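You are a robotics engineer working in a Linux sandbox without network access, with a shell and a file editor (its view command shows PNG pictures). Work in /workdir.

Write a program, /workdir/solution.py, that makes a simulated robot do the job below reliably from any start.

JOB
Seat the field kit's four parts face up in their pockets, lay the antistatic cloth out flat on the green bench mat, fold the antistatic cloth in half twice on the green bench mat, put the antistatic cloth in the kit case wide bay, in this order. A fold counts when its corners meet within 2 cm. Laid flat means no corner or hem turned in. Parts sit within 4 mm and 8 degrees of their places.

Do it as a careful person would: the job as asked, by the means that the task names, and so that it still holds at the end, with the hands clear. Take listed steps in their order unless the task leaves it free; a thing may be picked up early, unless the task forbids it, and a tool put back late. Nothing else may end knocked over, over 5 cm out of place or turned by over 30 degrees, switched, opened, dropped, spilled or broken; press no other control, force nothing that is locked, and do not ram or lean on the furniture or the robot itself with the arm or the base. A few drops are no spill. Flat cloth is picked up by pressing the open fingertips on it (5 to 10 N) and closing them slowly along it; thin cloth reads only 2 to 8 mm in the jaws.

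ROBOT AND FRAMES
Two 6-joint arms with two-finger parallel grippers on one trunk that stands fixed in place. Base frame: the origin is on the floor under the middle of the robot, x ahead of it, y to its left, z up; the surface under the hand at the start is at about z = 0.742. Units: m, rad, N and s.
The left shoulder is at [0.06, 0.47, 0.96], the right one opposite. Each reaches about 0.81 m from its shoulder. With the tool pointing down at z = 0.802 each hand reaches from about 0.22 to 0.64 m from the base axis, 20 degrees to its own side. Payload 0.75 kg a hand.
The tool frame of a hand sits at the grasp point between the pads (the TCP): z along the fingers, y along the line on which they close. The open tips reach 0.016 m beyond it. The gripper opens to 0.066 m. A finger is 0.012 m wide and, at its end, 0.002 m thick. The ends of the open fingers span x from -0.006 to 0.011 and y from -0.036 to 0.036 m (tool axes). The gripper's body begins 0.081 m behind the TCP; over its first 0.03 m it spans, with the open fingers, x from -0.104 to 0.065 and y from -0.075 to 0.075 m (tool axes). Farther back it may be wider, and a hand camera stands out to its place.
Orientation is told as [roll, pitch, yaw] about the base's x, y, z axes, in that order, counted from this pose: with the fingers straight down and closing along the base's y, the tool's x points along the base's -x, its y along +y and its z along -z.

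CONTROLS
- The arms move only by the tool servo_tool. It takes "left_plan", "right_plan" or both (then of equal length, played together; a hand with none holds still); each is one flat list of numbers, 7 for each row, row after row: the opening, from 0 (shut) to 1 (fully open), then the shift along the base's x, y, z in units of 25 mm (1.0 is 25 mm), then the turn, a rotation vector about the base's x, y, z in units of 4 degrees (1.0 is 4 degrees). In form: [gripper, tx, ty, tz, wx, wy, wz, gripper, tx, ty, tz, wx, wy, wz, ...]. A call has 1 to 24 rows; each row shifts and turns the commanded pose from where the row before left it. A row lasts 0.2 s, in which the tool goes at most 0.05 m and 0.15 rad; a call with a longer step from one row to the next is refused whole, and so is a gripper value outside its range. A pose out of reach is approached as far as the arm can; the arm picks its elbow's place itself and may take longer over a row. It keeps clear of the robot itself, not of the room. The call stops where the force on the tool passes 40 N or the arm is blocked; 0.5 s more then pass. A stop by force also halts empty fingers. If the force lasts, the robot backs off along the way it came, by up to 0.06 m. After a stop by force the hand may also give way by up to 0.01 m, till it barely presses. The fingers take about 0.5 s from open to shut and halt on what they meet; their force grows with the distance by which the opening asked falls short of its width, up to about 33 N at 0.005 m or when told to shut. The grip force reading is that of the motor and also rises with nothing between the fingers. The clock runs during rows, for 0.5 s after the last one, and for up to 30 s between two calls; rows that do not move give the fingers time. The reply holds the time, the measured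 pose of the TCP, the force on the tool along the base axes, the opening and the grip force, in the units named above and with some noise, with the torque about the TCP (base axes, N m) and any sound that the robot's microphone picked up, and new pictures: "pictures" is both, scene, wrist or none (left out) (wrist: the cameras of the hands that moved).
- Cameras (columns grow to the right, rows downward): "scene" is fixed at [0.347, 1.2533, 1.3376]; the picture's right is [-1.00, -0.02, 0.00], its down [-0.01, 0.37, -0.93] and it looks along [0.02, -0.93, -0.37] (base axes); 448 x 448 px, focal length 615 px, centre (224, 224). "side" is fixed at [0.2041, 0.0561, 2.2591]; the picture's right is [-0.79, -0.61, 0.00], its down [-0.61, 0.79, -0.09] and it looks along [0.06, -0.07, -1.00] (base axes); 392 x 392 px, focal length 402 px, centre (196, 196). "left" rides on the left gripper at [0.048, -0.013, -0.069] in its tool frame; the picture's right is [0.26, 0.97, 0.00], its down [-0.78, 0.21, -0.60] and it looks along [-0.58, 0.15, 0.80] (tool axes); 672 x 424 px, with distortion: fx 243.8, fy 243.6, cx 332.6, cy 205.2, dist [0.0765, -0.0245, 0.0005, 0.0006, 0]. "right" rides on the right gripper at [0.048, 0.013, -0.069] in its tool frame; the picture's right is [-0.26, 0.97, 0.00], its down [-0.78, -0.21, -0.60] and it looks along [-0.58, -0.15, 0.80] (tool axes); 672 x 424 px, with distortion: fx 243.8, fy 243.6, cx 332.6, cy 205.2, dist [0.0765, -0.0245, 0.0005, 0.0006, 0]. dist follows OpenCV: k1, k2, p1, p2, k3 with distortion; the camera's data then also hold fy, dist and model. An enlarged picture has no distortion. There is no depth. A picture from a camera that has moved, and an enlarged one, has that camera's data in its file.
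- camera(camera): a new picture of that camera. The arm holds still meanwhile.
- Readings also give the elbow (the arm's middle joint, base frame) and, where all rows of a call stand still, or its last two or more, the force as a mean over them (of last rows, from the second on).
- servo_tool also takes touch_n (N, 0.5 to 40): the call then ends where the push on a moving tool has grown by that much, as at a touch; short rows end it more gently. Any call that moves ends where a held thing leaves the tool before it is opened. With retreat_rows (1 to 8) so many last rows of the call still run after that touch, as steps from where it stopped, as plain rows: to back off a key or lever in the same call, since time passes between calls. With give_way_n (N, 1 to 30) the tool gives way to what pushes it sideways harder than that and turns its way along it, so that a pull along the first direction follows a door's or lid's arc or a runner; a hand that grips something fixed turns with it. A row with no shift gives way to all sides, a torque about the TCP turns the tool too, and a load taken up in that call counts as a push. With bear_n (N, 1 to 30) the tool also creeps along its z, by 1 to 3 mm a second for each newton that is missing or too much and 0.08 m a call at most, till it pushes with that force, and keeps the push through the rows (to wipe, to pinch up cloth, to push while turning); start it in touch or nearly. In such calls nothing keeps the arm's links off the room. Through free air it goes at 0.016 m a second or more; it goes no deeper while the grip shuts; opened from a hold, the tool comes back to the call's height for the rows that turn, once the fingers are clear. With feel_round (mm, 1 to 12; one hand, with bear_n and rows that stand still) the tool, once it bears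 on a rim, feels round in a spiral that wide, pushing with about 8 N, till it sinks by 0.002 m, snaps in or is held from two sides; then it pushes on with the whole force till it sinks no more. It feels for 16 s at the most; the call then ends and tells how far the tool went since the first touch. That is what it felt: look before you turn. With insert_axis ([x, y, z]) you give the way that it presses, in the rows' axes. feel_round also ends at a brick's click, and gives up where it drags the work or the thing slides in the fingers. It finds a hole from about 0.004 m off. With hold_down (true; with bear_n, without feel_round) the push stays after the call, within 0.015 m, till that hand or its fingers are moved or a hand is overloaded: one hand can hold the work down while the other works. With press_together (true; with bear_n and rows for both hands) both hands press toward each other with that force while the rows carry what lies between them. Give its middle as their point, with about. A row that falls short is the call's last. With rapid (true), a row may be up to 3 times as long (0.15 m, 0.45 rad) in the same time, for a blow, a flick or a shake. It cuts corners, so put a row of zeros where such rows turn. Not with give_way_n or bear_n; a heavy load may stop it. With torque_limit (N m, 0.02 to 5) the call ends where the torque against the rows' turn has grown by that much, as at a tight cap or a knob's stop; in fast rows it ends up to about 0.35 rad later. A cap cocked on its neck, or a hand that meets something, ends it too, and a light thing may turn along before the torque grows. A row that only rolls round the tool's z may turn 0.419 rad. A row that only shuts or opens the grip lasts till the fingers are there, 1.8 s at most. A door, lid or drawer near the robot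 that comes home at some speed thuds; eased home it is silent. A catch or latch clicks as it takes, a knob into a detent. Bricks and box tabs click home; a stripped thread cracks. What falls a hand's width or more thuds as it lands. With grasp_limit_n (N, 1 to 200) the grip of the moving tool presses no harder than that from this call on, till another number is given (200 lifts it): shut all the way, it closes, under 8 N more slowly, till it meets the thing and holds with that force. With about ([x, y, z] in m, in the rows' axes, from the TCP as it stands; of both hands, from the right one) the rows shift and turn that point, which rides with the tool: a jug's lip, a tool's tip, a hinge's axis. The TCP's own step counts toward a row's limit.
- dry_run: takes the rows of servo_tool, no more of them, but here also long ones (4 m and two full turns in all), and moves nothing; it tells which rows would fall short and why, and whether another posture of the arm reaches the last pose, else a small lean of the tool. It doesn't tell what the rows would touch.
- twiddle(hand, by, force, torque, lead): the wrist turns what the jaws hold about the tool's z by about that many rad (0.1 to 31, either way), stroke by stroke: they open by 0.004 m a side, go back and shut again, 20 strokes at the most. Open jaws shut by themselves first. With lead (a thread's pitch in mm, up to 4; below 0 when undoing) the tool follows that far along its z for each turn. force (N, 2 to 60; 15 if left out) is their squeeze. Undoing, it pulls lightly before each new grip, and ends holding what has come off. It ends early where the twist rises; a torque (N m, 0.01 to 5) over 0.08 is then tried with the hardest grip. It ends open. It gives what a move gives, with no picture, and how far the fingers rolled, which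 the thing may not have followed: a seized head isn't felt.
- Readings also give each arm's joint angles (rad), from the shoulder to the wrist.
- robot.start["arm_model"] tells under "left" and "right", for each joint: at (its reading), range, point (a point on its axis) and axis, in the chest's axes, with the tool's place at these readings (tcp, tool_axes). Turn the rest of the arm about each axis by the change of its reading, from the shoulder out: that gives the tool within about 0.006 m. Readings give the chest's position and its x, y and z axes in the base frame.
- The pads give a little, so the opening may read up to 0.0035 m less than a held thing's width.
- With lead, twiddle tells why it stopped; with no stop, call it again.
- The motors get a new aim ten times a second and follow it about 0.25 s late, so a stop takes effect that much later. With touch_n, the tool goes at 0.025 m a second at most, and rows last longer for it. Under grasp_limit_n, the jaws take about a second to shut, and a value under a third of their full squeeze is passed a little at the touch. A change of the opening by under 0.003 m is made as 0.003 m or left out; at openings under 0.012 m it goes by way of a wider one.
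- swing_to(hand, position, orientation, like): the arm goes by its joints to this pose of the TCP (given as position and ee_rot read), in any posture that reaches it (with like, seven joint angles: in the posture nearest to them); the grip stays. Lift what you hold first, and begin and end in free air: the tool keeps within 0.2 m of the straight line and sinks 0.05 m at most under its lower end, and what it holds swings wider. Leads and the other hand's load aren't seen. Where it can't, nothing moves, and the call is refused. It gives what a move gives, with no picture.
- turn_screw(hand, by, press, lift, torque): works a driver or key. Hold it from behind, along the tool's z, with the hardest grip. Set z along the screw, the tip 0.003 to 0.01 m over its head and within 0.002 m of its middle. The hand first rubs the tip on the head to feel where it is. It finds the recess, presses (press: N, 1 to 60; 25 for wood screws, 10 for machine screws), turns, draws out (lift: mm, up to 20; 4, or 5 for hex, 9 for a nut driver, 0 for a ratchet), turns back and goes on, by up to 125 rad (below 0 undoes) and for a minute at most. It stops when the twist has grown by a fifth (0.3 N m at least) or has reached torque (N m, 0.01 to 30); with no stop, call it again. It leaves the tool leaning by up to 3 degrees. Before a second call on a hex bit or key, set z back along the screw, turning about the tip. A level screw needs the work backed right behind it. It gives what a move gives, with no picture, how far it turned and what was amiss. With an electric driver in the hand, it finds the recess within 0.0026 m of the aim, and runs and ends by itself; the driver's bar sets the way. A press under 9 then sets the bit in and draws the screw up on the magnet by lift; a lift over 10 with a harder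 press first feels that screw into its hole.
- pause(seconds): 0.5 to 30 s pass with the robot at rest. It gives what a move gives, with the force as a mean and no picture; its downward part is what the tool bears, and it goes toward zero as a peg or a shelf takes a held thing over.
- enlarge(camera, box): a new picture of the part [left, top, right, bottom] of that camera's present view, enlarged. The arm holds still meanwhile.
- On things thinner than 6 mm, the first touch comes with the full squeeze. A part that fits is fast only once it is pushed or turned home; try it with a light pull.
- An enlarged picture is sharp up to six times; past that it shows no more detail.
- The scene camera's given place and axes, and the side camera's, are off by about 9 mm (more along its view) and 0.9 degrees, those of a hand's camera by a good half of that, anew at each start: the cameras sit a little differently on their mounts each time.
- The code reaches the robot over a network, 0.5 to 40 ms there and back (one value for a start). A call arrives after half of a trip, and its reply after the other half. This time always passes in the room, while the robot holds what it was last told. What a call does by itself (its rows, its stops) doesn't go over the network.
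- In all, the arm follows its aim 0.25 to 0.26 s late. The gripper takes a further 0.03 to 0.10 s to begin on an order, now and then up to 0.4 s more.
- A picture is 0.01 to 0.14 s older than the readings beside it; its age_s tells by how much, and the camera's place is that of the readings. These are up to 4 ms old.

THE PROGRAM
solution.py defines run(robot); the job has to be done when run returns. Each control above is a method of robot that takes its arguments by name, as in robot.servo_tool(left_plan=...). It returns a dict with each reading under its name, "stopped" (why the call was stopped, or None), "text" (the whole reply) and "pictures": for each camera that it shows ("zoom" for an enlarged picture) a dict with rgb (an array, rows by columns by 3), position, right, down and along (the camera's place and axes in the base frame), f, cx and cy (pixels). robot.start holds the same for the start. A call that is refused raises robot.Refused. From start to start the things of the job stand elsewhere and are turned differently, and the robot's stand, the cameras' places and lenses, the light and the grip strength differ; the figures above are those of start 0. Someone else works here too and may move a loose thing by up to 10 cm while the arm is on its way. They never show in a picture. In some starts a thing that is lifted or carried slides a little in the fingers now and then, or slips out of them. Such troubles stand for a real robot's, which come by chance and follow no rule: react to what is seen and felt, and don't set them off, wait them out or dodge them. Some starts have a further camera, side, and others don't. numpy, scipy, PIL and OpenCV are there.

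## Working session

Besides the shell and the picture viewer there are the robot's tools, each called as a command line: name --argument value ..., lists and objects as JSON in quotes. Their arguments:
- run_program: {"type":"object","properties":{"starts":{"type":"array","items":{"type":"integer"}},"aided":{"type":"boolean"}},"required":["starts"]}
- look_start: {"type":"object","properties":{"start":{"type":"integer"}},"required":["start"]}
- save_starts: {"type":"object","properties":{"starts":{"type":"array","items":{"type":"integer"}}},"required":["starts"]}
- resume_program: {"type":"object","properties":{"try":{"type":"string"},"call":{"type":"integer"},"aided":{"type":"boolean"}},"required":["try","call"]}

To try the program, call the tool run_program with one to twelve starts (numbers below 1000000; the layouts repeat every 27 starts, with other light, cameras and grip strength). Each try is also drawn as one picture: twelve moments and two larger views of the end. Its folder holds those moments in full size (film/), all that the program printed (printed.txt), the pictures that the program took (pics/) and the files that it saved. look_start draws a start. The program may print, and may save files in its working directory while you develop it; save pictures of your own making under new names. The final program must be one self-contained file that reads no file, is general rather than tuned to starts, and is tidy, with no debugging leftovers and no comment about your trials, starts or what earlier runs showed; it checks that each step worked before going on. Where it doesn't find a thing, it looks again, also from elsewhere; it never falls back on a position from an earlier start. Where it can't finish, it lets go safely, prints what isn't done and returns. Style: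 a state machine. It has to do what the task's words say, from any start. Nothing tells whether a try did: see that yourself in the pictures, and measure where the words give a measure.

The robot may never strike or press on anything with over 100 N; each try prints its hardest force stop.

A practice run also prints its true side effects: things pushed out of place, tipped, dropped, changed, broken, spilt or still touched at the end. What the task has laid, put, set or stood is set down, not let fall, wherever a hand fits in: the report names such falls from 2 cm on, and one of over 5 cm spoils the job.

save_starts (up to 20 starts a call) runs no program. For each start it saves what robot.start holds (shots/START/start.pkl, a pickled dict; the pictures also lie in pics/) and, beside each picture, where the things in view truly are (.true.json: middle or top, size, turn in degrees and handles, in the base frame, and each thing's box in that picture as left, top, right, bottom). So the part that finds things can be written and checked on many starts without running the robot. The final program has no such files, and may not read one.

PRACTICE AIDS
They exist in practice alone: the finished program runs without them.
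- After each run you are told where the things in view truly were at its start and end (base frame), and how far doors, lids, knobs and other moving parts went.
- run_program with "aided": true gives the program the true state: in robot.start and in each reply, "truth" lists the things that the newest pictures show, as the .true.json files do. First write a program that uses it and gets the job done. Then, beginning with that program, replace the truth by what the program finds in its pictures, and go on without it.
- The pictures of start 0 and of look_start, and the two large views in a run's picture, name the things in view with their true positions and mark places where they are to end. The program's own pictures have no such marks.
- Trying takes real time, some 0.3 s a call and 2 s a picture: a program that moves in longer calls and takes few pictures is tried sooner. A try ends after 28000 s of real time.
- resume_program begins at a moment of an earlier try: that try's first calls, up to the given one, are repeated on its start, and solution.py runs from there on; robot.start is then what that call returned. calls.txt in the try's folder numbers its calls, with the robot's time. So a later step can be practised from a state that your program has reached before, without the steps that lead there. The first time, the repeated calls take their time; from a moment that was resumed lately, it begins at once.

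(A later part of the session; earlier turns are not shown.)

```bash
cd /workdir && cat f2.py; echo ------; cat e10m.py; echo -----; cat res.py mkres.py; echo; cat dev.py
```

```text
def cloth_chart(views, low, high, z):
    chart = Chart(low, high, z, 0.0015); votes = weights = shown_rgb = 0
    for view in views:
        rgb, shown = chart.draw(view); mask, bright = cloth_mask(rgb); sight = chart.points - view.position
        weight = shrink(shown & (bright > 40), 3) * (sight[..., 2] / np.linalg.norm(sight, axis=-1)) ** 12
        votes, weights, shown_rgb = votes + weight * mask, weights + weight, shown_rgb + weight[..., None] * rgb
    W.im=np.clip(shown_rgb/(weights[...,None]+1e-20),0,255).astype(np.uint8); W.ch=chart
    return chart, votes > 0.5 * weights + 1e-20, weights > 0
def laid_end(rig, guess, width):
    """Frame of the free end: x into the cloth, origin in the middle of the hem."""
    views=[rig.look(a) for a in rig.arms]
    chart,mask,known=cloth_chart(views,(0.18,-0.8),(0.82,0.25),W.z+0.002)
    mask=blobs(grow(shrink(mask,2),2),500)[0]; cells=outline(mask); normals=outward(mask,cells)
    keep=sample(known.astype(float),cells+4*normals)>0.99
    pts=chart.places(cells[keep]+0.5*normals[keep]); normals=normals[keep][:,::-1]@guess.axes; local=guess.to_local(pts)
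    hem=(normals[:,0]<-0.8)&(abs(local[:,0])<0.07)&(abs(local[:,1])<width/2+0.03); side=(abs(normals[:,1])>0.8)&(local[:,0]<np.median(local[hem,0])+0.07)&(abs(normals[:,1]*local[:,1]-width/2)<0.05)
    def errors(x):
        f=Frame(*x[:3]); return np.r_[f.to_local(pts[hem])[:,0],abs(f.to_local(pts[side])[:,1])-x[3]/2,x[3]-width,0.05*guess.to_local(x[:2])[1]]
    fit=least_squares(errors,np.r_[guess.numbers(),width],loss='soft_l1',f_scale=0.002); f=Frame(*fit.x[:3])
    log('end',fit.x,guess.numbers(),hem.sum(),(side&(local[:,1]>0)).sum(),(side&(local[:,1]<0)).sum(),np.median(abs(fit.fun)),K(rig.robot))
    W.k+=1; W.tag='end'; draw([(f.to_base([0,s*fit.x[3]/2]),f.yaw+np.pi/2,0.02) for s in(1,-1)]+[(f.centre,f.yaw,fit.x[3])])
    return f,fit.x[3]

def put_on(rig,P,end,w,offsets,pitch,splay,h,order):
    L,R=rig.arms; n=direction(end.yaw); base=P.poses(end.centre,h,end.yaw+np.pi/2)
    lat={R:-(w/2-offsets[R][1])}; lat[L]=lat[R]+P.span
    if w>0.3: m=(offsets[R][1]-offsets[L][1])/2; lat={a:m+a.side*P.span/2 for a in rig.arms}
    goal={a:end.to_base([offsets[a][0],lat[a]]) for a in rig.arms}; c=(goal[L]+goal[R])/2; a2=P.angle+wrap(heading(goal[L]-goal[R])-P.angle)
    P.carry([(c+0.07*n,0.085,a2,np.array(pitch)/2,splay),(c+0.015*n,0.035,a2,pitch,splay)],0.08)
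    g=P.poses(c,h,a2,pitch,splay); rig.move({a:[g[a]] for a in g},0.05); rig.settle(g,0.002,3)
    log('placed',[(a.pose()[0]-at(goal[a],W.z))*1e3 for a in rig.arms],K(rig.robot)); scene_zoom(rig,at(c,W.z+0.02),0.3)
    for A in order:
        for a in A: a.opening=0.03
        rig.move({a:[(a.pose()[0]-0.012*at(n,0),a.pose()[1])] for a in A},0.03); rig.grip({a:0.03 for a in A},1,pictures='wrist')
        rig.move({a:[(a.pose()[0]+at(-0.025*n,0.06),a.pose()[1])] for a in A},0.1)
def offsets_of(held,corner,u,v): return {a:((held[a].held-corner[a])@v,abs((held[a].held-corner[a])@u)) for a in held}
def spread(k):
    k=np.array(k,float); d=np.linalg.norm(k[:,None]-k,axis=-1); return np.sort(d[np.triu_indices(4,1)]).round().astype(int).tolist()
def fold1(rig):
    L,R=rig.arms; near=W.mat.centre[0]-MAT_HALF[0]; left=W.mat.centre[1]+MAT_HALF[1]
    sh=look_cloth(rig,'flat',W.mat.centre+[-0.05,0]); nl,nr,fr,fl=quad(sh); log('quad',nl,nr,fr,fl)
    u=unit(nl-nr); v=np.array([u[1],-u[0]]); corner={L:nl,R:nr}
    held=take_up(rig,W.z,{a:[Pinch.at_edge(corner[a]-a.side*u*0.05,v,b) for b in(0.028,0.034,0.04)] for a in rig.arms},9)
    off=offsets_of(held,corner,u,v); log('off',list(off.values())); place=Frame(near+0.025,min(left-0.195,-0.14),0)
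    P=Pair(rig,W.z); P.span=np.linalg.norm(held[L].held-held[R].held); D=SIDE-np.mean([o[0] for o in off.values()]); a0=P.angle; a1=np.pi/2
    def st(s,h,sp=(0,0)): return place.to_base([s,0]),h,a1,(0,0),sp
    body=P.centre+0.08*v
    P.carry([((P.centre+body)/2,0.12,a0),(body,0.25,a0),(body,D+0.03,a0),st(-0.02,D+0.03)],0.14)
    rig.grip({L:0,R:0},3); log('hung',L.gap,R.gap,K(rig.robot),L.pose()[0],R.pose()[0])
    P.carry([st(-0.02,D+0.005),st(0.06,D-0.035),st(0.195,0.2),st(0.235,0.115),st(0.15,0.125,(-0.1,-0.35))],0.1); rig.grip({L:0,R:0},2)
    end,w=laid_end(rig,place,SIDE-0.002)
    put_on(rig,P,end,w,off,(0,0),(0,0),0.014,[rig.arms]); print('fold1',K(rig.robot),spread(K(rig.robot)))
def fold2(rig):
    L,R=rig.arms; near=W.mat.centre[0]-MAT_HALF[0]; left=W.mat.centre[1]+MAT_HALF[1]
    sh=look_cloth(rig,'fold1',W.mat.centre+[-0.1,0]); nl,nr,fr,fl=quad(sh); log('quad',nl,nr,fr,fl,spread(K(rig.robot))); zoom(rig,R,nl,0.2)
    u=unit(fl-nl); v=np.array([u[1],-u[0]]); corner={L:fl,R:nl}; width=np.linalg.norm(fl-nl)
    held=take_up(rig,W.z,{R:[Pinch.at_edge(nl+u*0.04,v,b,lean=0.3) for b in(0.036,0.044)]},8)
    p=R.pose(); rig.move({R:[within_reach(R,at(held[R].held,p[0][2]),R.yaw,W.z,[(-u,0.4),(v,0.4)])]},pictures='wrist')
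    held.update(take_up(rig,W.z,{L:[Pinch.at_edge(fl-u*0.018,v,b) for b in(0.034,0.044)]},8))
    off=offsets_of(held,corner,u,v); log('off',list(off.values()))
    P=Pair(rig,W.z); P.span=np.linalg.norm(held[L].held-held[R].held); a0=heading(u); D=SIDE-0.036; c0=(held[L].held+held[R].held)/2
    e0=(nr+fr)/2; tow=max(0,min(left-0.185,-0.1)-e0[1]); e1=e0-tow*v; side=(c0-e0)@u; sp=(0.35,0.35)
    def st(s,h,sp=sp,x=0): return e1-v*s+u*(side+x),h,a0,(0,0),sp
    P.carry([(c0,0.06,a0,(0,0),sp),st(D-tow*0.6-0.03,0.13),st(D-0.05,0.13)],0.08); log('towed',K(rig.robot),e1); scene_zoom(rig,at(e1-0.15*v,W.z+0.06),0.35)
    P.carry([st(0.22,0.14),st(0.15,0.135,(0.7,0.0),-0.01)],0.08); rig.grip({L:0,R:0},2)
    end,w=laid_end(rig,Frame(*e1,heading(-v)),np.linalg.norm(fr-nr))
    end=Frame(*end.centre,end.yaw); n=direction(end.yaw); kc=end.to_base([0,w/2]); a2=end.yaw-np.pi/2
    goal={R:end.to_base([off[R][0],w/2-off[R][1]])}; goal[L]=goal[R]+direction(a2)*P.span; c=(goal[L]+goal[R])/2; pit=np.array([0.0,-0.6])
    P.carry([(c+0.07*n,0.095,a2,pit/2,sp),(c+0.015*n,0.045,a2,pit,sp)],0.08)
    g=P.poses(c,0.02,a2,pit,sp); rig.move({a:[g[a]] for a in g},0.05); rig.settle(g,0.002,3)
    log('placed',[(a.pose()[0]-at(goal[a],W.z))*1e3 for a in rig.arms],K(rig.robot)); scene_zoom(rig,at(c,W.z+0.02),0.3)
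    for a in (L,R):
        a.opening=0.03; rig.move({a:[(a.pose()[0]-0.012*at(n,0),a.pose()[1])]},0.03); rig.grip({a:0.03},1,pictures='wrist')
        rig.move({a:[(a.pose()[0]+at(-0.015*n*(a is R),0.06),a.pose()[1])]},0.1)
    sh=look_cloth(rig,'fold2',W.mat.centre+[-0.05,0.0]); zoom(rig,R,sh.centre,0.3); scene_zoom(rig,at(sh.centre,W.z+0.02),0.3); print('fold2',K(rig.robot),spread(K(rig.robot)))
------
WHICH=4
def run(robot):
    global log
    robot=Logged(robot); log=robot.say; rig=resumed(robot); L,R=rig.arms
    try:
        near=W.mat.centre[0]-MAT_HALF[0]; left=W.mat.centre[1]+MAT_HALF[1]
        sh=look_cloth(rig,'fold1',W.mat.centre+[-0.1,0]); nl,nr,fr,fl=quad(sh); log('quad',nl,nr,fr,fl)
        mn,mf=(nl+nr)/2,(fl+fr)/2; u=unit(mf-mn); v=np.array([u[1],-u[0]])
        opt={L:[Pinch(mn+i*u,u,o,0.002,'scoopfold',None,0.25) for i,o in((0.008,0.032),(0.014,0.044))]}
        opt[R]=[Pinch(mf-i*u,-u,o,0.003,'scoop2',None,0.2) for i,o in((0.022,0.062),(0.024,0.064))]
        held=pinch(rig,opt,8)
        way=direction(np.radians(15))
        hang_fold(rig,held,np.array([near+0.23,0.0]),way,rot=-1.3)
        sh=look_cloth(rig,'fold2',W.mat.centre+[-0.05,0.03]); zoom(rig,R,sh.centre,0.3); scene_zoom(rig,at(sh.centre,W.z),0.3)
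        rig.move({R:[park(R)]})
        C=sh.c[np.argmax(sh.c@direction(np.radians(60)))]; u=unit(sh.centre-C)
        held=pinch(rig,{L:[Pinch(C+i*u,u,o,0.003,'packet',None) for i,o in((0.016,0.044),(0.02,0.052))]},8)
        base=L.pose(); bay=W.mat.to_base([0.065,0.362]); p=base[0]
        P=lambda x,y,h: shift_pose(L,base,np.array([x,y,W.z+h]))
        end=bay+[0.075,0.075]
        rig.move({L:[P(p[0]+0.03,p[1]+0.04,0.06)]},0.08); scene_zoom(rig,L.pose()[0]-0.04*UP,0.3)
        rig.move({L:[P(end[0]-0.07,end[1]-0.12,0.07)]},0.08); scene_zoom(rig,L.pose()[0]-0.04*UP,0.3)
        rig.move({L:[P(end[0]-0.04,end[1]-0.03,0.05)]},0.08); scene_zoom(rig,L.pose()[0]-0.04*UP,0.3)
        rig.move({L:[P(end[0]-0.015,end[1],0.035),P(end[0],end[1],0.018)]},0.08); log(L.gap)
        release(rig,[L],0.02); rig.move({L:[over(L,bay,0.0,1.25)]}); rig.grip({L:FULL_OPENING},2); scene_zoom(rig,at(bay,W.z),0.3); zoom(rig,L,bay,0.3); log(robot.truth['antistatic cloth']['own_corners'],robot.truth['antistatic cloth']['lies_open'])
    finally: robot.save({a.name:(a.offsets,a.mount,a.gains) for a in rig.arms})
-----

def resumed(robot):
    import base64,zlib
    W.start,st,m,z,A=pickle.loads(zlib.decompress(base64.b64decode(b'eJztnQecFEX2+HdZYDGuZ1bU5tTzMOfT09NC9GzDYT71ZzhcYWAXYXfZoBiwG0VMc3eG5WdWTCeG44di1p/diKJgQgwoctrCKWCAwYDLMez8ezpNd9Wr1NOj8Pv3+/iR2a5X36736tWrmp7uar3nxOW7VFcVZWxn/+Or7P/sf7O1be3NLS2ZoZ0nZHu2N47KdKpVnmQ3GpkZ1j64pbmtsb2xuanz3M7+KvqodWq/V+74h4pebftq2vBJq1S0/MpLj9vp99Mz2Q0c9UxmcGtzu6s84erde2x47PMqGn/J5+qUzS9VjfPOHzR3xcP5THZ9R3lYc+uQjKNrzLqtKLerxnv7O6KiRe6HTHZjV7d9cHtz6+gOVx/d/ezJX1+1w7Mqetir6H/IZOtc/cam4ZnWwcPrWzpVNPXrb/9zZPe52U2couGt9W0t3slL5v7KKRvR3NjU3q++afjITJt7piW2wQ8uOk1F7818aPldT+wZ1FDRSs+u0pGfNm265a8nfmbXco/4lmZGnt98kct7dVzvnf+1d18VzbNhG5/eU0XfP3jJmJE7NtiWtjYOb8Bd/u5TRVffqxpP7f7ejPrNBqhoxW9POe28RzKZ7Iaufsjnxg2uh1V02WN99t1l6cUqavF9voGrXXI6Cpzuf/CP2E70lCle93vU/5DJbuJVgNz+K7cs4nf0nHuq7KZuIen43KpPdpzzxXkqen/E5fbHd0NuXuG1t3Rk9WeHDj1ru8fsWl+cd8S1B/0pMDfk+ek73XfnRbdfoBofTHI8aHv+7r59bu/RYXt+SEOmrb1fxPMB3Nj2dwu/3u7IPVW0zLXf7lVXv36M21i3vZ56UM//kInQCL1oMaFn93OflsYh7R2t9rmKQ7ZX25BMU8b52CcaKh8eiC779sYGFf2w0fhB1YfcrKIfh71zxHebzstkeznecGNkeWGvY5Y8tINq3HjCoW8dOPnMUkuyPYc2X+TCjIvfrh3cPLefHaffnP7BO4+8rRrfTtm82Ns2rH5kc9Nw95w3bPbwbvv8eT+79J8DZ8xa9qZqePqZbPWwTnXAlYc6wzjbY8gY+6+R3mDrMeTi0F+96odnBrfZMfGPnlvf3P7iiA6/uYCNb53zn8c+XnK4ajw+27xy06ZbVfTdUXOKbYjYiOb0//Hlv5+zq91lxX/7r7R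HxtTvLn2i+9WwjWiJF2LG62/s+pe7+65nZ51ep+6y1fSXojYutJ150/29VOMV+8wDz1qmGkuf/4vt62WZhv3VAU0Xu4HsWtg+y/+raGHjP4YVJdtjWPGvpjbXFz2HNrZ57Zw20UkHqnHblsVseZyKBvgj+EjHsfWh3uk1qnloZmRntndr/dDGevtD4LhHi2YccW1Htmcx3UB++8CNBBXNePqP99qus+Nr/snb2H0cjY05vz9zk/MHvWf77ftBI7bc4UQVXevGQcRvSzewPp17zdt2vjhq+MHbjzVsFxVHyB4PYn4rtv+y7VT0ijeCjaVOCjtxrfHbrcVwu/w/tt/aGoeCY2q28t2//3Zdq4oee85JH+qAHpvebwfJ1lG/LT2xmIC2V41FN//rlpW7XwCPqUWX31C4Zed224EH9PzquOwWqvGMqx7122NWx8o1vy6oxhMP32x7+j17yC6YiTbftLfjt4t38Xzj+K1BD48o/6/AQG9W7OjIrlffOmqw6wjbzIZji7b2qG/3J7nbHznk3b/ak9zrx5/75pAV4Unu8uEb77HpFBX96YotZ26x40PFSW5o3/2ub7Jr9Rq71RXvjS96wk7cGT8Tmn2aj7px12tuUAd4H5wMZ6xZf85ht08caGfd7AHTJz92Dpz3nKPo3s+eO/iOU6pswnz92GGXDs6wuMVcPnSGOqD6lpmr57Z9SNG1W9lSnGOCfD3Fn8w+ddLa5qoxedINe1ob9c3AxdEWcopfHWsco71xk509b31t4RUDbL13f+2kXbf4vdVbFKd1O519rJ3/9JSxKnq7uG44dKhb/NGtg3uv7Dzaxuy97T0vXThLRW8aj599xuGPesXjnyrGg13sRR166fFX9pt9xmTbyJ71YxqDOYmcVYxcuJVfLB55/ZETx6lo8ak/vf3xllfz5qSojezaxmJ/ZH7hzQzo5frL+s4/eVuv9pe3v7/HH+6xa58266pcc6NqDHJ95hZfs9tt+7y00beqMf7otnHzPvnRXmm605ZtY++2kfZoday81pVMtqZ9SAu+Rm25f976h41W0W2Oj0/PZNdrb24eOTg8aweTIRripQ1/2eo2Y6i/0An0vPa4NpaWuF4rjaCVHQ0HFcfZBd5aZrMlm5+Us9cyTds8t/HDi8Nrmc59L3nzhFWqccT6m2kHv3qkvZb55Km7FuxgL91yi78aPH72B5mGUWv3yGq4EB9TRmlMuRk2AxfDY4pSPH0bZyqy128Pr7ZD7yh7TK13wXPZy/u7xW953W286qyC2lQ0d7WTb93id9955K27r/y3ajzpTFnH2INw5e4jFn8w3CsuLhN+nGEXO6uJP9uZ/4oBz+gHNNnmadThhMLDyXCWu+fYg/6zwx/93SV1N0oNJ05t9GnRI7Zb0Ne3X3DS1O8us2dydzbxa/fPLq6ZWqpteBOiW6x7s6Px9+vW6/Fple3E5d3n3PjuCX+wzbsmNI4arnO98cxWZy7cJmN/6djPGbMqevGJiUs/n3pdpiHrjxx/HWtcUFxD/8bOVmPdIe2e8QJ3eVEaOf6p3eKxXoIMNSgYOR0dTiM+u+fGnv+pWa0aT/d4tPWj39qpov2p3ie2/dcZGTtpzBr94w077F+cxNwlj9um1vvfeeOB+W2q0XZf08srv5iqGpfsW3+j/qM9a91y8qVDXr/EHslT9rjyzfFn9lWNS8f9YYuNh1+V8YN38v6jH2w5Zo1qjJtvZKe8trs9/25y6K63dNQFGnPOOuGk5SMfVI0lHxz8+qpptu0L25446MNPNnG7aNnyVVvt3mz3zOz7f3Pv/IPsxdPL+TvOWH5jH7e4vWaCtctBqr0M2OjUnbc/6zt7GfDU019s//EpmYyrkOt916RwVNkf1r/SiYCB/a6vSiWVVFJJJZVUUkkllVRSSSWVVFJJJZVUUkkllVRSSSWVVFJJJZVUUkkllVRSSSWVVFJJ5f+SjEmcWCgUkicWClaCwLpCIWFmbcGXXELEQkgSYdYUCgkzlUIhYSZBLJupkcQymUAby2PW/AQTy2DW0ojxmYiOjMsE+6Y8JouYMlNmykyZKTMu01pHmOY6wtTXEWYsJJvZvY4w8+sIs6sCzJjLuhhMbuuZTAuqUcuNWnlmHTcLMJlg5Tqum+WZCjccmEwdZvKGF5MJ1kDc1BKLacZnwjZq3GkqFpPTSSwmnEKoJxNiws2hOjo+s7pYYsVmguOlmloSn1lD97QIE7TQ/WZeCaYZlwlWrKO7RYSp05lMh8ZkMqOexQQrKIzzlcm04jFh+5BbyEojcZkshzKYcN8ilmO4TNg8n6lXgGnFYsJjxWcyOonBhFuieKWMTorNZDiUwTTZTLi4PCY9NTGYsHEBk56a4jMLVbACkwlXqAvKX6NZT0dSgqXE/IkWomU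wqWFPZ1L6oJar8TMzKZZVmEkb8nQmJVLKYlpcJi3Xl8XUZZkmXCH8SxjltHQmpRFhJsXlZTEpwURnwvrRXwErwYRtoSJpwVcdVrIqwKR/2wGFNpir+UpUJi05Rpiw08tk6lJM2mQTZVpSTFCbYILWSDOjNcDooDJNISbo0HKZkBqVCTUAqAF1ZblMKOqpTBoSryHBpC+DtaiiVQEm4FAak7661LiKNCb9awXGBBxaPlMXZtJX6zjTSoCJuJo0Jnl2GpPspPKZZCfRmCaVqXBVaUxdnEk4NAEm4VAak4oEbs0pn1lH6JpiTMa3c5KJjzkKk3HtjGTiDUiCiXcohcm42gEwrQowsQilMBnXN4FbqDBPBS5RWNZwmFjkBc1C5TBNklk8pDGUuMxoE4LuYJ2Yy4x2qR+w2I2KOp1ZAzDhYYednY4EmbB+XXlME9JEArYwmFYFmAJrcNYlfZAJNSK68mde1QaZUKDUiDOrQaZFKmKhxPqJBGYCNerKZQKWIa4lHCbQq1pUw2QwKSmXqxeDqfPsIRQYNtHchcecCBNDE92K50QW0mca0SpEJ2GhxP49GGYS7UAxmJ9hTBNWo9oBNeAdjIk7FCtm/77uMRdjlbCG4KEkxFyEVcKCBQ8l9s/WHnMFzrQiWngoWSALY3bhzKjx+LKKzVQ8poZDIa1ATBFmHuHMSDW8VIyJtyRqPG6FLsLsJhei4XqsMlI8Vje5cAo1lMjcTGTQo8BirBSEeHhybinxmVeSzFLE4CcUZI4DmEH34s7m3Fbnq5sQ04cqckzfLFMDoa4Swo5ybvvxmRZezxXXc/j5OPeQBUzcvnCT8IOCzBzw7cu3nghPS4zZxWASiz9TkEl7KKYK+HLCYfptyMMrUYdJmKALMuHVWFnMbtoX4CrgogkbGWJqVCbCDvFuHQzcSHvMqIoMeXEmYWHAxA/x7swNukanBCgQ8uJMSoACTN7tnUEFk8okIpd3G2rAtChBDwwjcSYl6IGQtzjMoFNz1K8gShlMTZRpijK7KEEPXB/WxZlEezwm0X5hZh66zuYwgUMc8VvRTXlUkQx5/s39JSYcoORhcSbQIAqTf3N/iQkHKOkS/s39AVOnMImuk2JqeG2HqeBH+A8MIF/VhIOePCrFJFoEMy1xpgUHPekRU5yZg4Oe7DkpJhj0ZNTqXKbiq3bBQU+eSIoJBijpEC4yctseIuoDTIHng8JMqJOIYJBhFnUBpoIfEHg+KGhHkQkYTxySYYIrTeJqltAzRxEmEE3lMfUqzkPkrgg8xxRl0r59hMTiM0vxY1bRrlmXxxQw3pRhOg1QKsDkG6/zmSWI26Fc4/lIgsk1XorZhf0Ni8hjiziT88Cm0COGBBMlyfS0OUNJ5LHFUtrI4wcSYPreZxsv8igkyWQbb0kxC+SRxJhs4814TMYeJIJPU5fUdRHjdQaKwWTmERFkiBmYxer5uExGHhF78hlgMowXY5bqW8ExuvFiTz5DTHrPiz35DDHpxssyQ+lBoTHFnqYGmdShJMZEkD41mixJZthXNKZZBlOrABNRmLokMxzPSllMBWQyLoPHZjIug0sxw/mBEkyCGzLATMqIF9w8obLMiLNgpuCGDHWVZeqhw5p7aHWUKbjJA5uJ/ZBsJcHMJclEINMUY9bCNX4+pk6BiDFhf4ohw0yrwswCxBTd06UGZPrj3SqXCUzGUaboni4wU/G7LUGmf+i7CFN0n5gaqApl6hDdJ6YaYioVYGow05Jn5oFjETHLYNJm4nKYiMLUBZmhmaebPJQYk7qiFUUCTCVBpl9HoyDFt5oimNSFt/i2UAST+o1LnBmyVMcPREV8qymcSf8SJ77VFM6kX2aIxTSLfyMq04rNpCIldpZD0UqMKyyxmEXjFDpTj8vUaESZneWiTNY11VjMHPOajcTOciEH5pimS+wCF2JSfpMLSuMw88xrdXGZiMGU2FkuxKTexeSIFY9Z/mVKV8LRo9B4RdHjMZlSCaY4Upgps0GjKFNmM0VmX4dEZjNFUabMZoqiTKsCTFOCKfCbpiN6BZgSSA6zc9Dk6kGTekzobO/M9mptHN7Q3tn/3M7+qvHX+yd1/uWC61Vj9ABty6/3aFaN605s/vBhY5WKpg7c5rJh+TEqur/HJTMe/+MJqnFn78N/GPbJPzPnupXRI2NeO+vV/+pU0dUvbHHTnhfvqBqPn3XIpWOfQr6GMWfIJ9WTbm9UjSWPPfKvCXedrxoLH3riyGc3mplxAMuWvXnTYUd+rBqze66/57M3va0aM1Y8ePmFM6e5xWfvsGDp3N1PVY1FJ554SebDU1W0dHzDrSPPWZ7JuArLn72zn227irzIsz/0vGCS/SEzsN/1Mt5LJZVUUkkllVRSSSWVVFJJJZVUUkkllVRSSSWVVFJ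JJZVUUkkllVRSSSWVVFJJJZVUUkkllVRSSSWVhETm4QpBqZV6ukJMFLnHK0SZUs9XiAiSfcBClCnzAJAoU+oJIFGm1OM6osxEoT4zyTANmAmGaYmZXJiGmIlBw8ykIirMlHqoTJSZEDTKTCaiMGYiEYUzk+h8gplA5xPMBKAks/zOB5hl5yiIWW5Egcwy5xKQWWY/wczyoBRmYUUFmOW0VKExy+h8OjP+yC97Z0ZJZlyXMp/XtSrAjGk9+9naeCmK8wywGYfJ2TQ2VjbhMON5dO1j9gSPamUxkZ44s1rklZqSzBqRV2pKMutgplIOE8HzNmcTBTZTg0dvOcxqSk< truncated 12852 characters >mqcbKdGo7LbmGPO2XAfVdf/oVd6/zz33hov88yIwouZy0eYiP69AiaGIwQgz2+DPb4ohSXFnPOZHSGPZLcZY1b/H5xRT1mpGq86a/I37LXQaM7/uYWf/T+mu+f/uN9qjHDmRe3s3Pyxi999gD60it2lj7NdvFX04ZPWrWeiv7XmSm2ty38VclCcnyg8Ogyvty3OB1029l149N7bn1zh9To4tRGX3qzA/rip7c/tqdBe020i26v0K70a3cV13527Y3GD6o+5GbVOMn78uUUX71z+6l/+36QHcD5k47ZMlcbitsR27oW+iNrxHY9vPD9aKqzPrJXQnYiswe3im52z50ZsUPJK8GIMkb6E8ZVznTd1z31KHeUB+M5aINb7OlCLevo6HC/LPZpr95x/q6q8czB5vKn536hGh1zv7ir8GhPe6gvnt09d/+ZI+xh1zDNDcPWe76ddr1mN3bwHX2v+eZ4e1U87LLXmu7dbYW9fPhy+ZITn7fXrDcNXdz54Wzbsnsm1FVd+30h48fwAw33HffGkv+xHdax1fnTJr6hGlM7X19/9PO/DTTmjJp2+G3zr7LT3aMHK1s+fahqLHyo9S/77nSr203Lvh2360nKQyqafejKwr3H/FpFM14/88+f9/7RLT7wzf1evXKLG1Rj0Z+azjhz5nJ7dTXhtrvOnvdkJuMq5LZdeV44suwPe/1oFaNgYL/rq1JJJZVUUkkllVRSSSWVVFJJJZVUUkkllVRSSSWVVFJJJZVUUkkllVRSSSWV/7OCCrlqqQf7mEI+mGSZ1WbSzJDIPDMrypR8QEuMGc/HbKbMA66/JDNeJ6XMlJkyU2bKTJkpM2WmzP8fmOvKmrYS6/lKMK0KMM11hKmvI8xYyJ+fKbHflzCzEt/fK8GkpZC6CjA1Kz6TlkI4OZDJpDSnWu6lz4JM9gBjMk24Tg0nCcZkMh3KZFIsrOWMsDjMOnoRn0mpU2RaMZk0A5UCe9jGZbIcymLS2oIYvi6LyZj6WUxqCmGdkMOkphBHKsE0YzEtuEo12zPlMOnRxGJSrPM3NYvF1NlMihmxmP4mcVSHspiUKv7+Y1SHlsGkDk8GkpVCmA4th0kbngwmrUrApDmHwaT1a4lpVoBJSQgMJi2FlPayo3inLCbFoQymxWeasky4QoQJm1IeE3Yog6lTmKGNJuFhUR4TtoXBpCAjTNChdCQ1lYWZoEPLZILG0JnURUFkk02zAkwoKdCZ1OkmwoQ8RGdSF1nRDUb1CjAtGSag7Ep0p17ARWUzAYfSmaYYE3AonUnqwnVIe8pnkg6lM6lIvE4iTI1jEBXJ+AKEMYlAToBJJAYqk/FdBWMSXqIyGd/QcaaZABNhqrhDqUzGdz+cibspCSbuUCrTkmCagkwTormicGxKhEl9VxkmugQTU06GaYkx6UiAGQ1mGpJ1DYXcNj+qnQwz6ikak3X9CGBaMPOdcpgR9dJhJaLEunAIvYYAZOa1iA7rlyNol3cTYuaiOrLMsH5wcHpUx5Jkhh0aHLy6PGbYocF5MMebNGAVZTf6UIXAHyiqossyQw4NbNXKZIYcGjAwFQaS8qoIgtmNn1ueaeLMLqwvmdfKYWbJof5JlLKZJYd6B3REU4AEZJa61W+WFi2P82OOFS3uws2Jw+yKFlt4t7N/0IaZ3dFiHR/CFoNIfQODHmZ2E2k2FtOv5HkCYcVmHKbvUO8EuFYspj/43M9EFOssJJWpl5gmmWmYSOobLSyfWfw/kbnjMSOjT8EKOT9o05gFllJcphlS0lhGkOKZtYZggjOyJ5x7YqjMUFuIbhdjduPmhX1GdDvnnhiPWUBEQ/VAh1hUWWymr6/g9UIVifMJMv9OMEsOJfxiijGvxuuFIpQoEWTOIJl+TXJdobOZfp9aJNPCVAAL2Mwc4bQgCsm1tCgTkQ31VBT8OO+emODXM6Jm4FDCAh7T74Au+rca4jjvnhifmQdWzK5DyeUP77a6gAmsnMgXfYoxq4P6JNONQ9IA3m11QfOg2c4qaihlMBHJdIwkj1uiT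J1sj+tQsv0mhxm40YS+eupV0CpNnAl9/bLAlbQuyrQob5wHvu2IM8GlKPjtkYcsffsDl078KyaQ+CRykekyyaMyTAVkkq3n31anBZrwdQzymAwTCiYolPh3+6LAS1AwQaHEvzMXBdWhYIIaL8XUyPrci1pspg4FExQMJpcZVNKh+tB5JJgmZCfkD12caYFDmzwkcBdtiAnEDRhfXAkMzkEBCpxG4M7cgNkFBRPgDkkmIgC866Ow1IZ0FQJAHpFidkP5l2y5yAMDYSbpPY1kCtzcX+IIvvNSgFniVPFuGXfFkmHqYu+8NGWYptg7L2WZigBT5zNLA9ISe2uwFDMn9lJWPjLKFAkmKWaX0FuDhR4YCDMFAlTo5v6INkqYib9VHhahZ44iTH4wCTG1QL1KJJiEnjmKMPnBZMkxdZFgMuWYZpVAZorBRDymLsIsUawqgWCKweQGkwgyxCyGCS+YxJ4PKjGL4cwLJjGmEmHygkns+SAlqq8ly+yOugIUsccWMaZCxUkwsftfOcEk9thiCKJXcYPJisPkBJM006ziBpMpxKzFKrCZuizTMQxVgKkwmULIMNMJFGYwCT5iGOroLuwciTGZwST4iGENVoMZTDGZsZ4PwiTULtdbWqJMN1IUBlPwyWeCyQomS56p4wdiMsN94jBZo9OUZ7pVGFGvyzMt4khiTIXKFESG49ELFfrwjM+khr3wk88hAP1nKFeEn1IGmLQQFWYioA6CmcKbJ0BMivFxmEEfUIwX3jwBYlKMt0SZSqhScBAen+Ux4fFpxmHq4FF5Zh3IBMenToUwmKGGaBVg8m65FGZapcPUHzzLYMb6lccX2oNNZIiKb55AfVgqIWYkSRDGi+/pUkOrJXuvCYUZtU6rAFPudjUxJj4+xZnh4MYiEDPeTIKJ9ZIei8l+xqESTGFkRZiRijqDKbOniyhTZv+VcD0zIaYmyJTZFkqUKbOFU5hp/cxMC6r8MzIR3b4I06wAU4/JxOKl4kwJZGQJVwkm4zkpqW2hKs3EKhbop2NLnRhTame5yDT+8zKldparBDMyi+tUplUBphmbGa1ZaaYOVqYI42n9ZJgWlSmDrDwzGoWhArnd6sSYcjvLVVeaSX1+U27Dy1+OKbnhZZiZp5VYaxeT+jysKcfUfimmHp8ZHdYVZsoho8xIe+IzkQBTdhPNCNOEmbIbXlaCqQgw5VIIxrR+PqbsPrwRJuVSmEWp+3My6wSYZgWYejnMSAdXgtk5aHL1oEk9JnS2dzYY/c/t7K8ad/90zapdtjxKNU7OTVvQ8FFWNa5csGCLNfu9qKInW9+eX7XgJRXd9GLtfk+9PEpFD7wx4MkHbvosY9csVkaT739m21XNl6joylO+2PicV6arxuPnHvdg77sW+BrGnJZFt/1R2101llz1w4l3jH1QNRbOu886o+d3GQew7NvqqfNm/69qzG6cYuwz6R3VmHHLC//dp/oMp9gYvf8La95+Z2/VWHTRh0cf+Pw4FS3NXLTZE1suyGTc+su/uXOAbZeKvO6wP2yJJtkfMgP7XS/ptlRSSSWVVFJJJZVUUkkllVRSSSWVVFJJJZVUUkkllVRSSSWVVFJJJZVUUkkllVRSSSWVVFLxpaYCTEX65m2+FOTv2udJdaz7zEWY0g8tMKUGvGM6Iab8DewiTOknF0SYSfUVvuuCXgFmEhEA7N5iVYBZdljBu0CV11eUnaXMCjDLail9B6z4VMamd7FTIHMjvUowY44qzu6RsaC87U1T5i/P5G0XmzL/bzJ5m42vNUxtHWGidYSprCNMzrbLaw2Ts5XzL8DcEDzKmTw4TE2HjnISExtZDS8qy2LWUhaq5TAVyuK/HCaiMLUymLSVbxnMGtp3FBSfWVcBpkL73qvEZ2o0JjuJsJDF0Ia/SMRn1lKZ7CTCYtZRFeIzEVWBnZhYTEdBT5RZQ2eyExOD6TrNpJsQg6lUgKk5ChajTJrp+SxRpte3cLJD8Zh1FWB61eBkp8RjaiwmM4lQkX5YJ8kM3iXLLJVj1lWAiZjMeJduCskza9hMZmKiMWvZTGYSoTEVX8FKjqlxmBodSWNGXmKWELPUrxQmkmeWxl5yzFIVE1ZQ5JklBQqTlUTgGqGQToyJv4aGqSHIDHkrMabGZbKSCFwjpKAnxAxXoDBZiQmsAG+mTzVFiIkqwAwr0JiaHJO1D3ZcZi1PoSiIAqRUUSrARDwF4sR8JlehKIwkAmhHhgj1ByE5ZkSbymQkEUAbVYAZKacyGUmEVI5mByqTkUR4RlF/C5diKmJMRhIhdVEFmNFyOlMTZ2L9SWcikAcysfFB/w1cgomp0pmKOFNLnomHHZ1JTyK4Jj6Mk2DimnQmPYngmqgCTLyc/su/8PuyCEU6k55EMEXC8QkwFXEmPYlge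hpebpXNJO1hMInzw0wyPspnKjJMJMYkT10+kyw36UzSKIgJDA0Gk5pEIlrAEC6bCVjDYFKTSERLk2JSk0hYCRrBeplMSInBpCaRsBLk9HKZSI5JTSI8HRZT4zNBW8pkgvHGQFIHfEhFqQATNIXFBBsRrcMrJ4Q24Esa8LCQYL5D1gHPyryvD+tUSyGYSgEQGWbOR5Q0NGkm5q0uv12BAjx6mUysSr4K/1kQ7iIZpsNCYSYcGOx7LzFl3YMG5QrIZN8mjSmbVS40KNdiMLE6lnsU0XwTh+mtAav9YsrkwmaiqDK+Tse7aHkMJq6MFRc+E2EqWCWsGDf6HtgctnF6pJToIiMO02SWFpAIE59trEgpwkq7tThM6itbHMlrkBYueAB2sQoLXeCZccF7IRIlCs5cEYsZyTgazvxciEm4jGV6YYb3r8Vm4m3RGaYXrozHNOkmFAp+lHCYCKtWUieb2R2TGbgfWHvl/XHFYeKtCQKURBa6fGUOEx/SfoCSloeYphyzGz7sSA6JMQm3wUddkwWZRGDrxaMgsmBqMZkmnan7TJ3NJFK5RWcGh2WZOSqzO9DlMInqXVRmPjYzT2cGvucxNWFmV8DkIMl5jMrMBVEryyxQmZYwU8Gr6jSmGQxYaaZJY+rCTCJbWDRmcHruY0/gW6QhZHcZzC4KMx90J5dJJJE8hdkVhLI8s5vCzIkziSRCY1rBUf4Tn0TlSjB1mGkGFvGZGlGZcv2nHKYFM0u9yWciMWa3DFPBa+dAZr40OvhPjxLMLnhhI8MkkkgeZOZKiokxrZJBfCaRRLpBpinDhJ41Bpmo5AZ5pg4xdRkmeS0BZIYGRxymCTC7pZgkwAKY4WCIw8wBzC7+TYBh0cj6JDMnx0QiTIt/YyGTmQd/MZJiKnj9boCph8ZbHGYBYIbHsMlnkt+FdOJIV1gtIaYlyQR+vgRMD7koGWZelkkmphxxoCoccjqfSSaRLvyAXj4zj/3tLLo0GSYZjTizKwFmN/a3GdUSYWoFjmBnFkDyHjp11zIhryfBtGIwFRHTa7C/y2Pm4zA5D53mMKbQThOcB0RNTCkBZjeuJMRkP4fVhTsoAaYViyn0bJcSHBDbZIeFJC8Kls+0KsDUPR0kydToyKBDEmQG68ISU2xzHURFlubI0nnFmAqdCdhSLrNUX5ZJT0xWoAOdhyX0JKInzwyFTemg2PY/1CRSql6dGLNkujSTlpi6QRXBrY8ozFBvyO9SRmGGasszNZ47E2OGJ4laaSYCmeGkJs9UQGZ4wCTFDAdNKCWYYkw4iZiwRllMvSwmnETCGoo0k3+XUoipUyAizMgaRp4JJpHInIvWCiblgnyFmZo8UwOYOYqCIBJMIhFmYe1gKj8T0yqTCSWRcDtDASy8uV8lmFBiKpfJ22yyJiFmN1wuzOTdiRtiCu9rCjJDDq2NwaT8+pg8M2R8LKYGMa2guC4OE7GNDzHF9zMFmeA9m+JMBWRaFWDmgWJxJuVrVyWYlleMSofEd0elfO3yjY/FpH1F0ivAtNxiLQ6T9rUrXwGmZ3yIaQkzqdducnipBFOjMPNlMBHL+OqEmbn4TIXGLM5p4UgzE2AWIbXRP0WFfu0mF5tJv3bTHT2hBJNxsdasALMr4mxdnMm4ABybybiwmo8ErwxTqwAzXK9zYp13dNDk6kGTekzobO/ssP/b6/8BbirTLA==')))[WHICH]
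    robot.start=st; rig=Rig(robot); W.mat=Frame(*m); W.z=z
    r=robot.pause(seconds=0.5)
    for a in rig.arms:
        o,mt,g,f,sh=A[a.name]; a.offsets=np.array(o); a.mount=tuple(np.array(x) for x in mt); a.gains=np.array(g,np.float32); a.fingers=np.unpackbits(np.frombuffer(f,np.uint8))[:sh[0]*sh[1]].reshape(sh)>0
        a.read(r); a.opening=FULL_OPENING if a.gap>0.06 else (0 if a.gap<0.01 else a.gap)
    return rig
from dev import *
import base64,zlib
D={}
for name in sys.argv[1:]:
    L,rig,V,extra=load(name)
    pics={rig.right:[],rig.left:[]}
    for n,kw,r in L:
        if n=='camera' and kw['camera'] in('left','right'):
            a=getattr(rig,kw['camera'])
            if len(pics[a])<6: pics[a].append(r['pictures'][a.name])
    for a in rig.arms: a.offsets=np.zeros(6); a.mount=a.told_mount
    mat,z,e=calibrate(pics,0.742)
    st={k:v for k,v in L[0][2].items() if k not in('text','truth')}; st['pictures']={c:{k:(v.tolist() if hasattr(v,'tolist') else v) for k,v in p.items() if k!='rgb'} for c,p in st['pictures'].items()}
    D[int(name.split('start')[1])]=(int(name.split('start')[1]),st,mat.numbers().tolist(),float(z),{a.name:(a.offsets.tolist(),[m.tolist() for m in a.mount],a.gains.tolist(),np.packbits(a.fingers).tobytes(),a.fingers.shape) for a in rig.arms})
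    print(name,mat.numbers(),z,e)
open('res.py','w').write('''
def resumed(robot):
    import base64,zlib
    W.start,st,m,z,A=pickle.loads(zlib.decompress(base64.b64decode(%r)))[WHICH]
    robot.start=st; rig=Rig(robot); W.mat=Frame(*m); W.z=z
    r=robot.pause(seconds=0.5)
    for a in rig.arms:
        o,mt,g,f,sh=A[a.name]; a.offsets=np.array(o); a.mount=tuple(np.array(x) for x in mt); a.gains=np.array(g,np.float32); a.fingers=np.unpackbits(np.frombuffer(f,np.uint8))[:sh[0]*sh[1]].reshape(sh)>0
        a.read(r); a.opening=FULL_OPENING if a.gap>0.06 else (0 if a.gap<0.01 else a.gap)
    return rig
'''%base64.b64encode(zlib.compress(pickle.dumps(D))))

import glob,pickle,sys
exec(''.join(open(f).read() for f in sorted(glob.glob('/workdir/src/[0-9]*.py'))))
np.set_printoptions(suppress=True,precision=4,linewidth=170)
class FakeRobot:
    def __init__(s,start): s.start=start
def load(run):
    L,extra=pickle.load(open(glob.glob(f'/workdir/runs/{run}')[0]+'/log.pkl','rb'))
    for n,kw,r in L:
        for p in r['pictures'].values(): p['rgb']=cv2.imdecode(p['rgb'],1)
    st=L[0][2]
    if 'arm_model' not in st or 'left' not in st['pictures'] or 'right' not in st['pictures']: st=pickle.load(open('/workdir/shots/%s/start.pkl'%run.split('start')[1],'rb'))
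    rig=Rig(FakeRobot(st))
    for a in rig.arms:
        if extra and a.name in extra: a.offsets,a.mount,a.gains=extra[a.name]
    V={i:getattr(rig,kw['camera']).view(list(r['pictures'].values())[0]) for i,(n,kw,r) in enumerate(L) if n in('camera','enlarge') and kw['camera'] in('left','right')}
    return L,rig,V,extra
def ortho(v,x0,x1,y0,y1,z,res):
    X,Y=np.meshgrid(np.arange(x1,x0,-res),np.arange(y1,y0,-res),indexing='ij')
    px=v.pixels(np.stack([X,Y,np.full_like(X,z)],-1)).astype(np.float32)
    return np.clip(cv2.remap(v.rgb,px[...,0],px[...,1],cv2.INTER_CUBIC),0,255).astype(np.uint8)
def show(ims,cols,out='/workdir/v/a.png',sc=1):
    h=max(i.shape[0] for i in ims); w=max(i.shape[1] for i in ims)
    ims=[cv2.copyMakeBorder(np.clip(i,0,255).astype(np.uint8),0,h-i.shape[0]+2,0,w-i.shape[1]+2,0) for i in ims]
    while len(ims)%cols: ims.append(np.zeros_like(ims[0]))
    m=np.vstack([np.hstack(ims[r:r+cols]) for r in range(0,len(ims),cols)])[:,:,::-1]
    cv2.imwrite(out,m if sc==1 else cv2.resize(m,None,fx=sc,fy=sc,interpolation=cv2.INTER_AREA))
```

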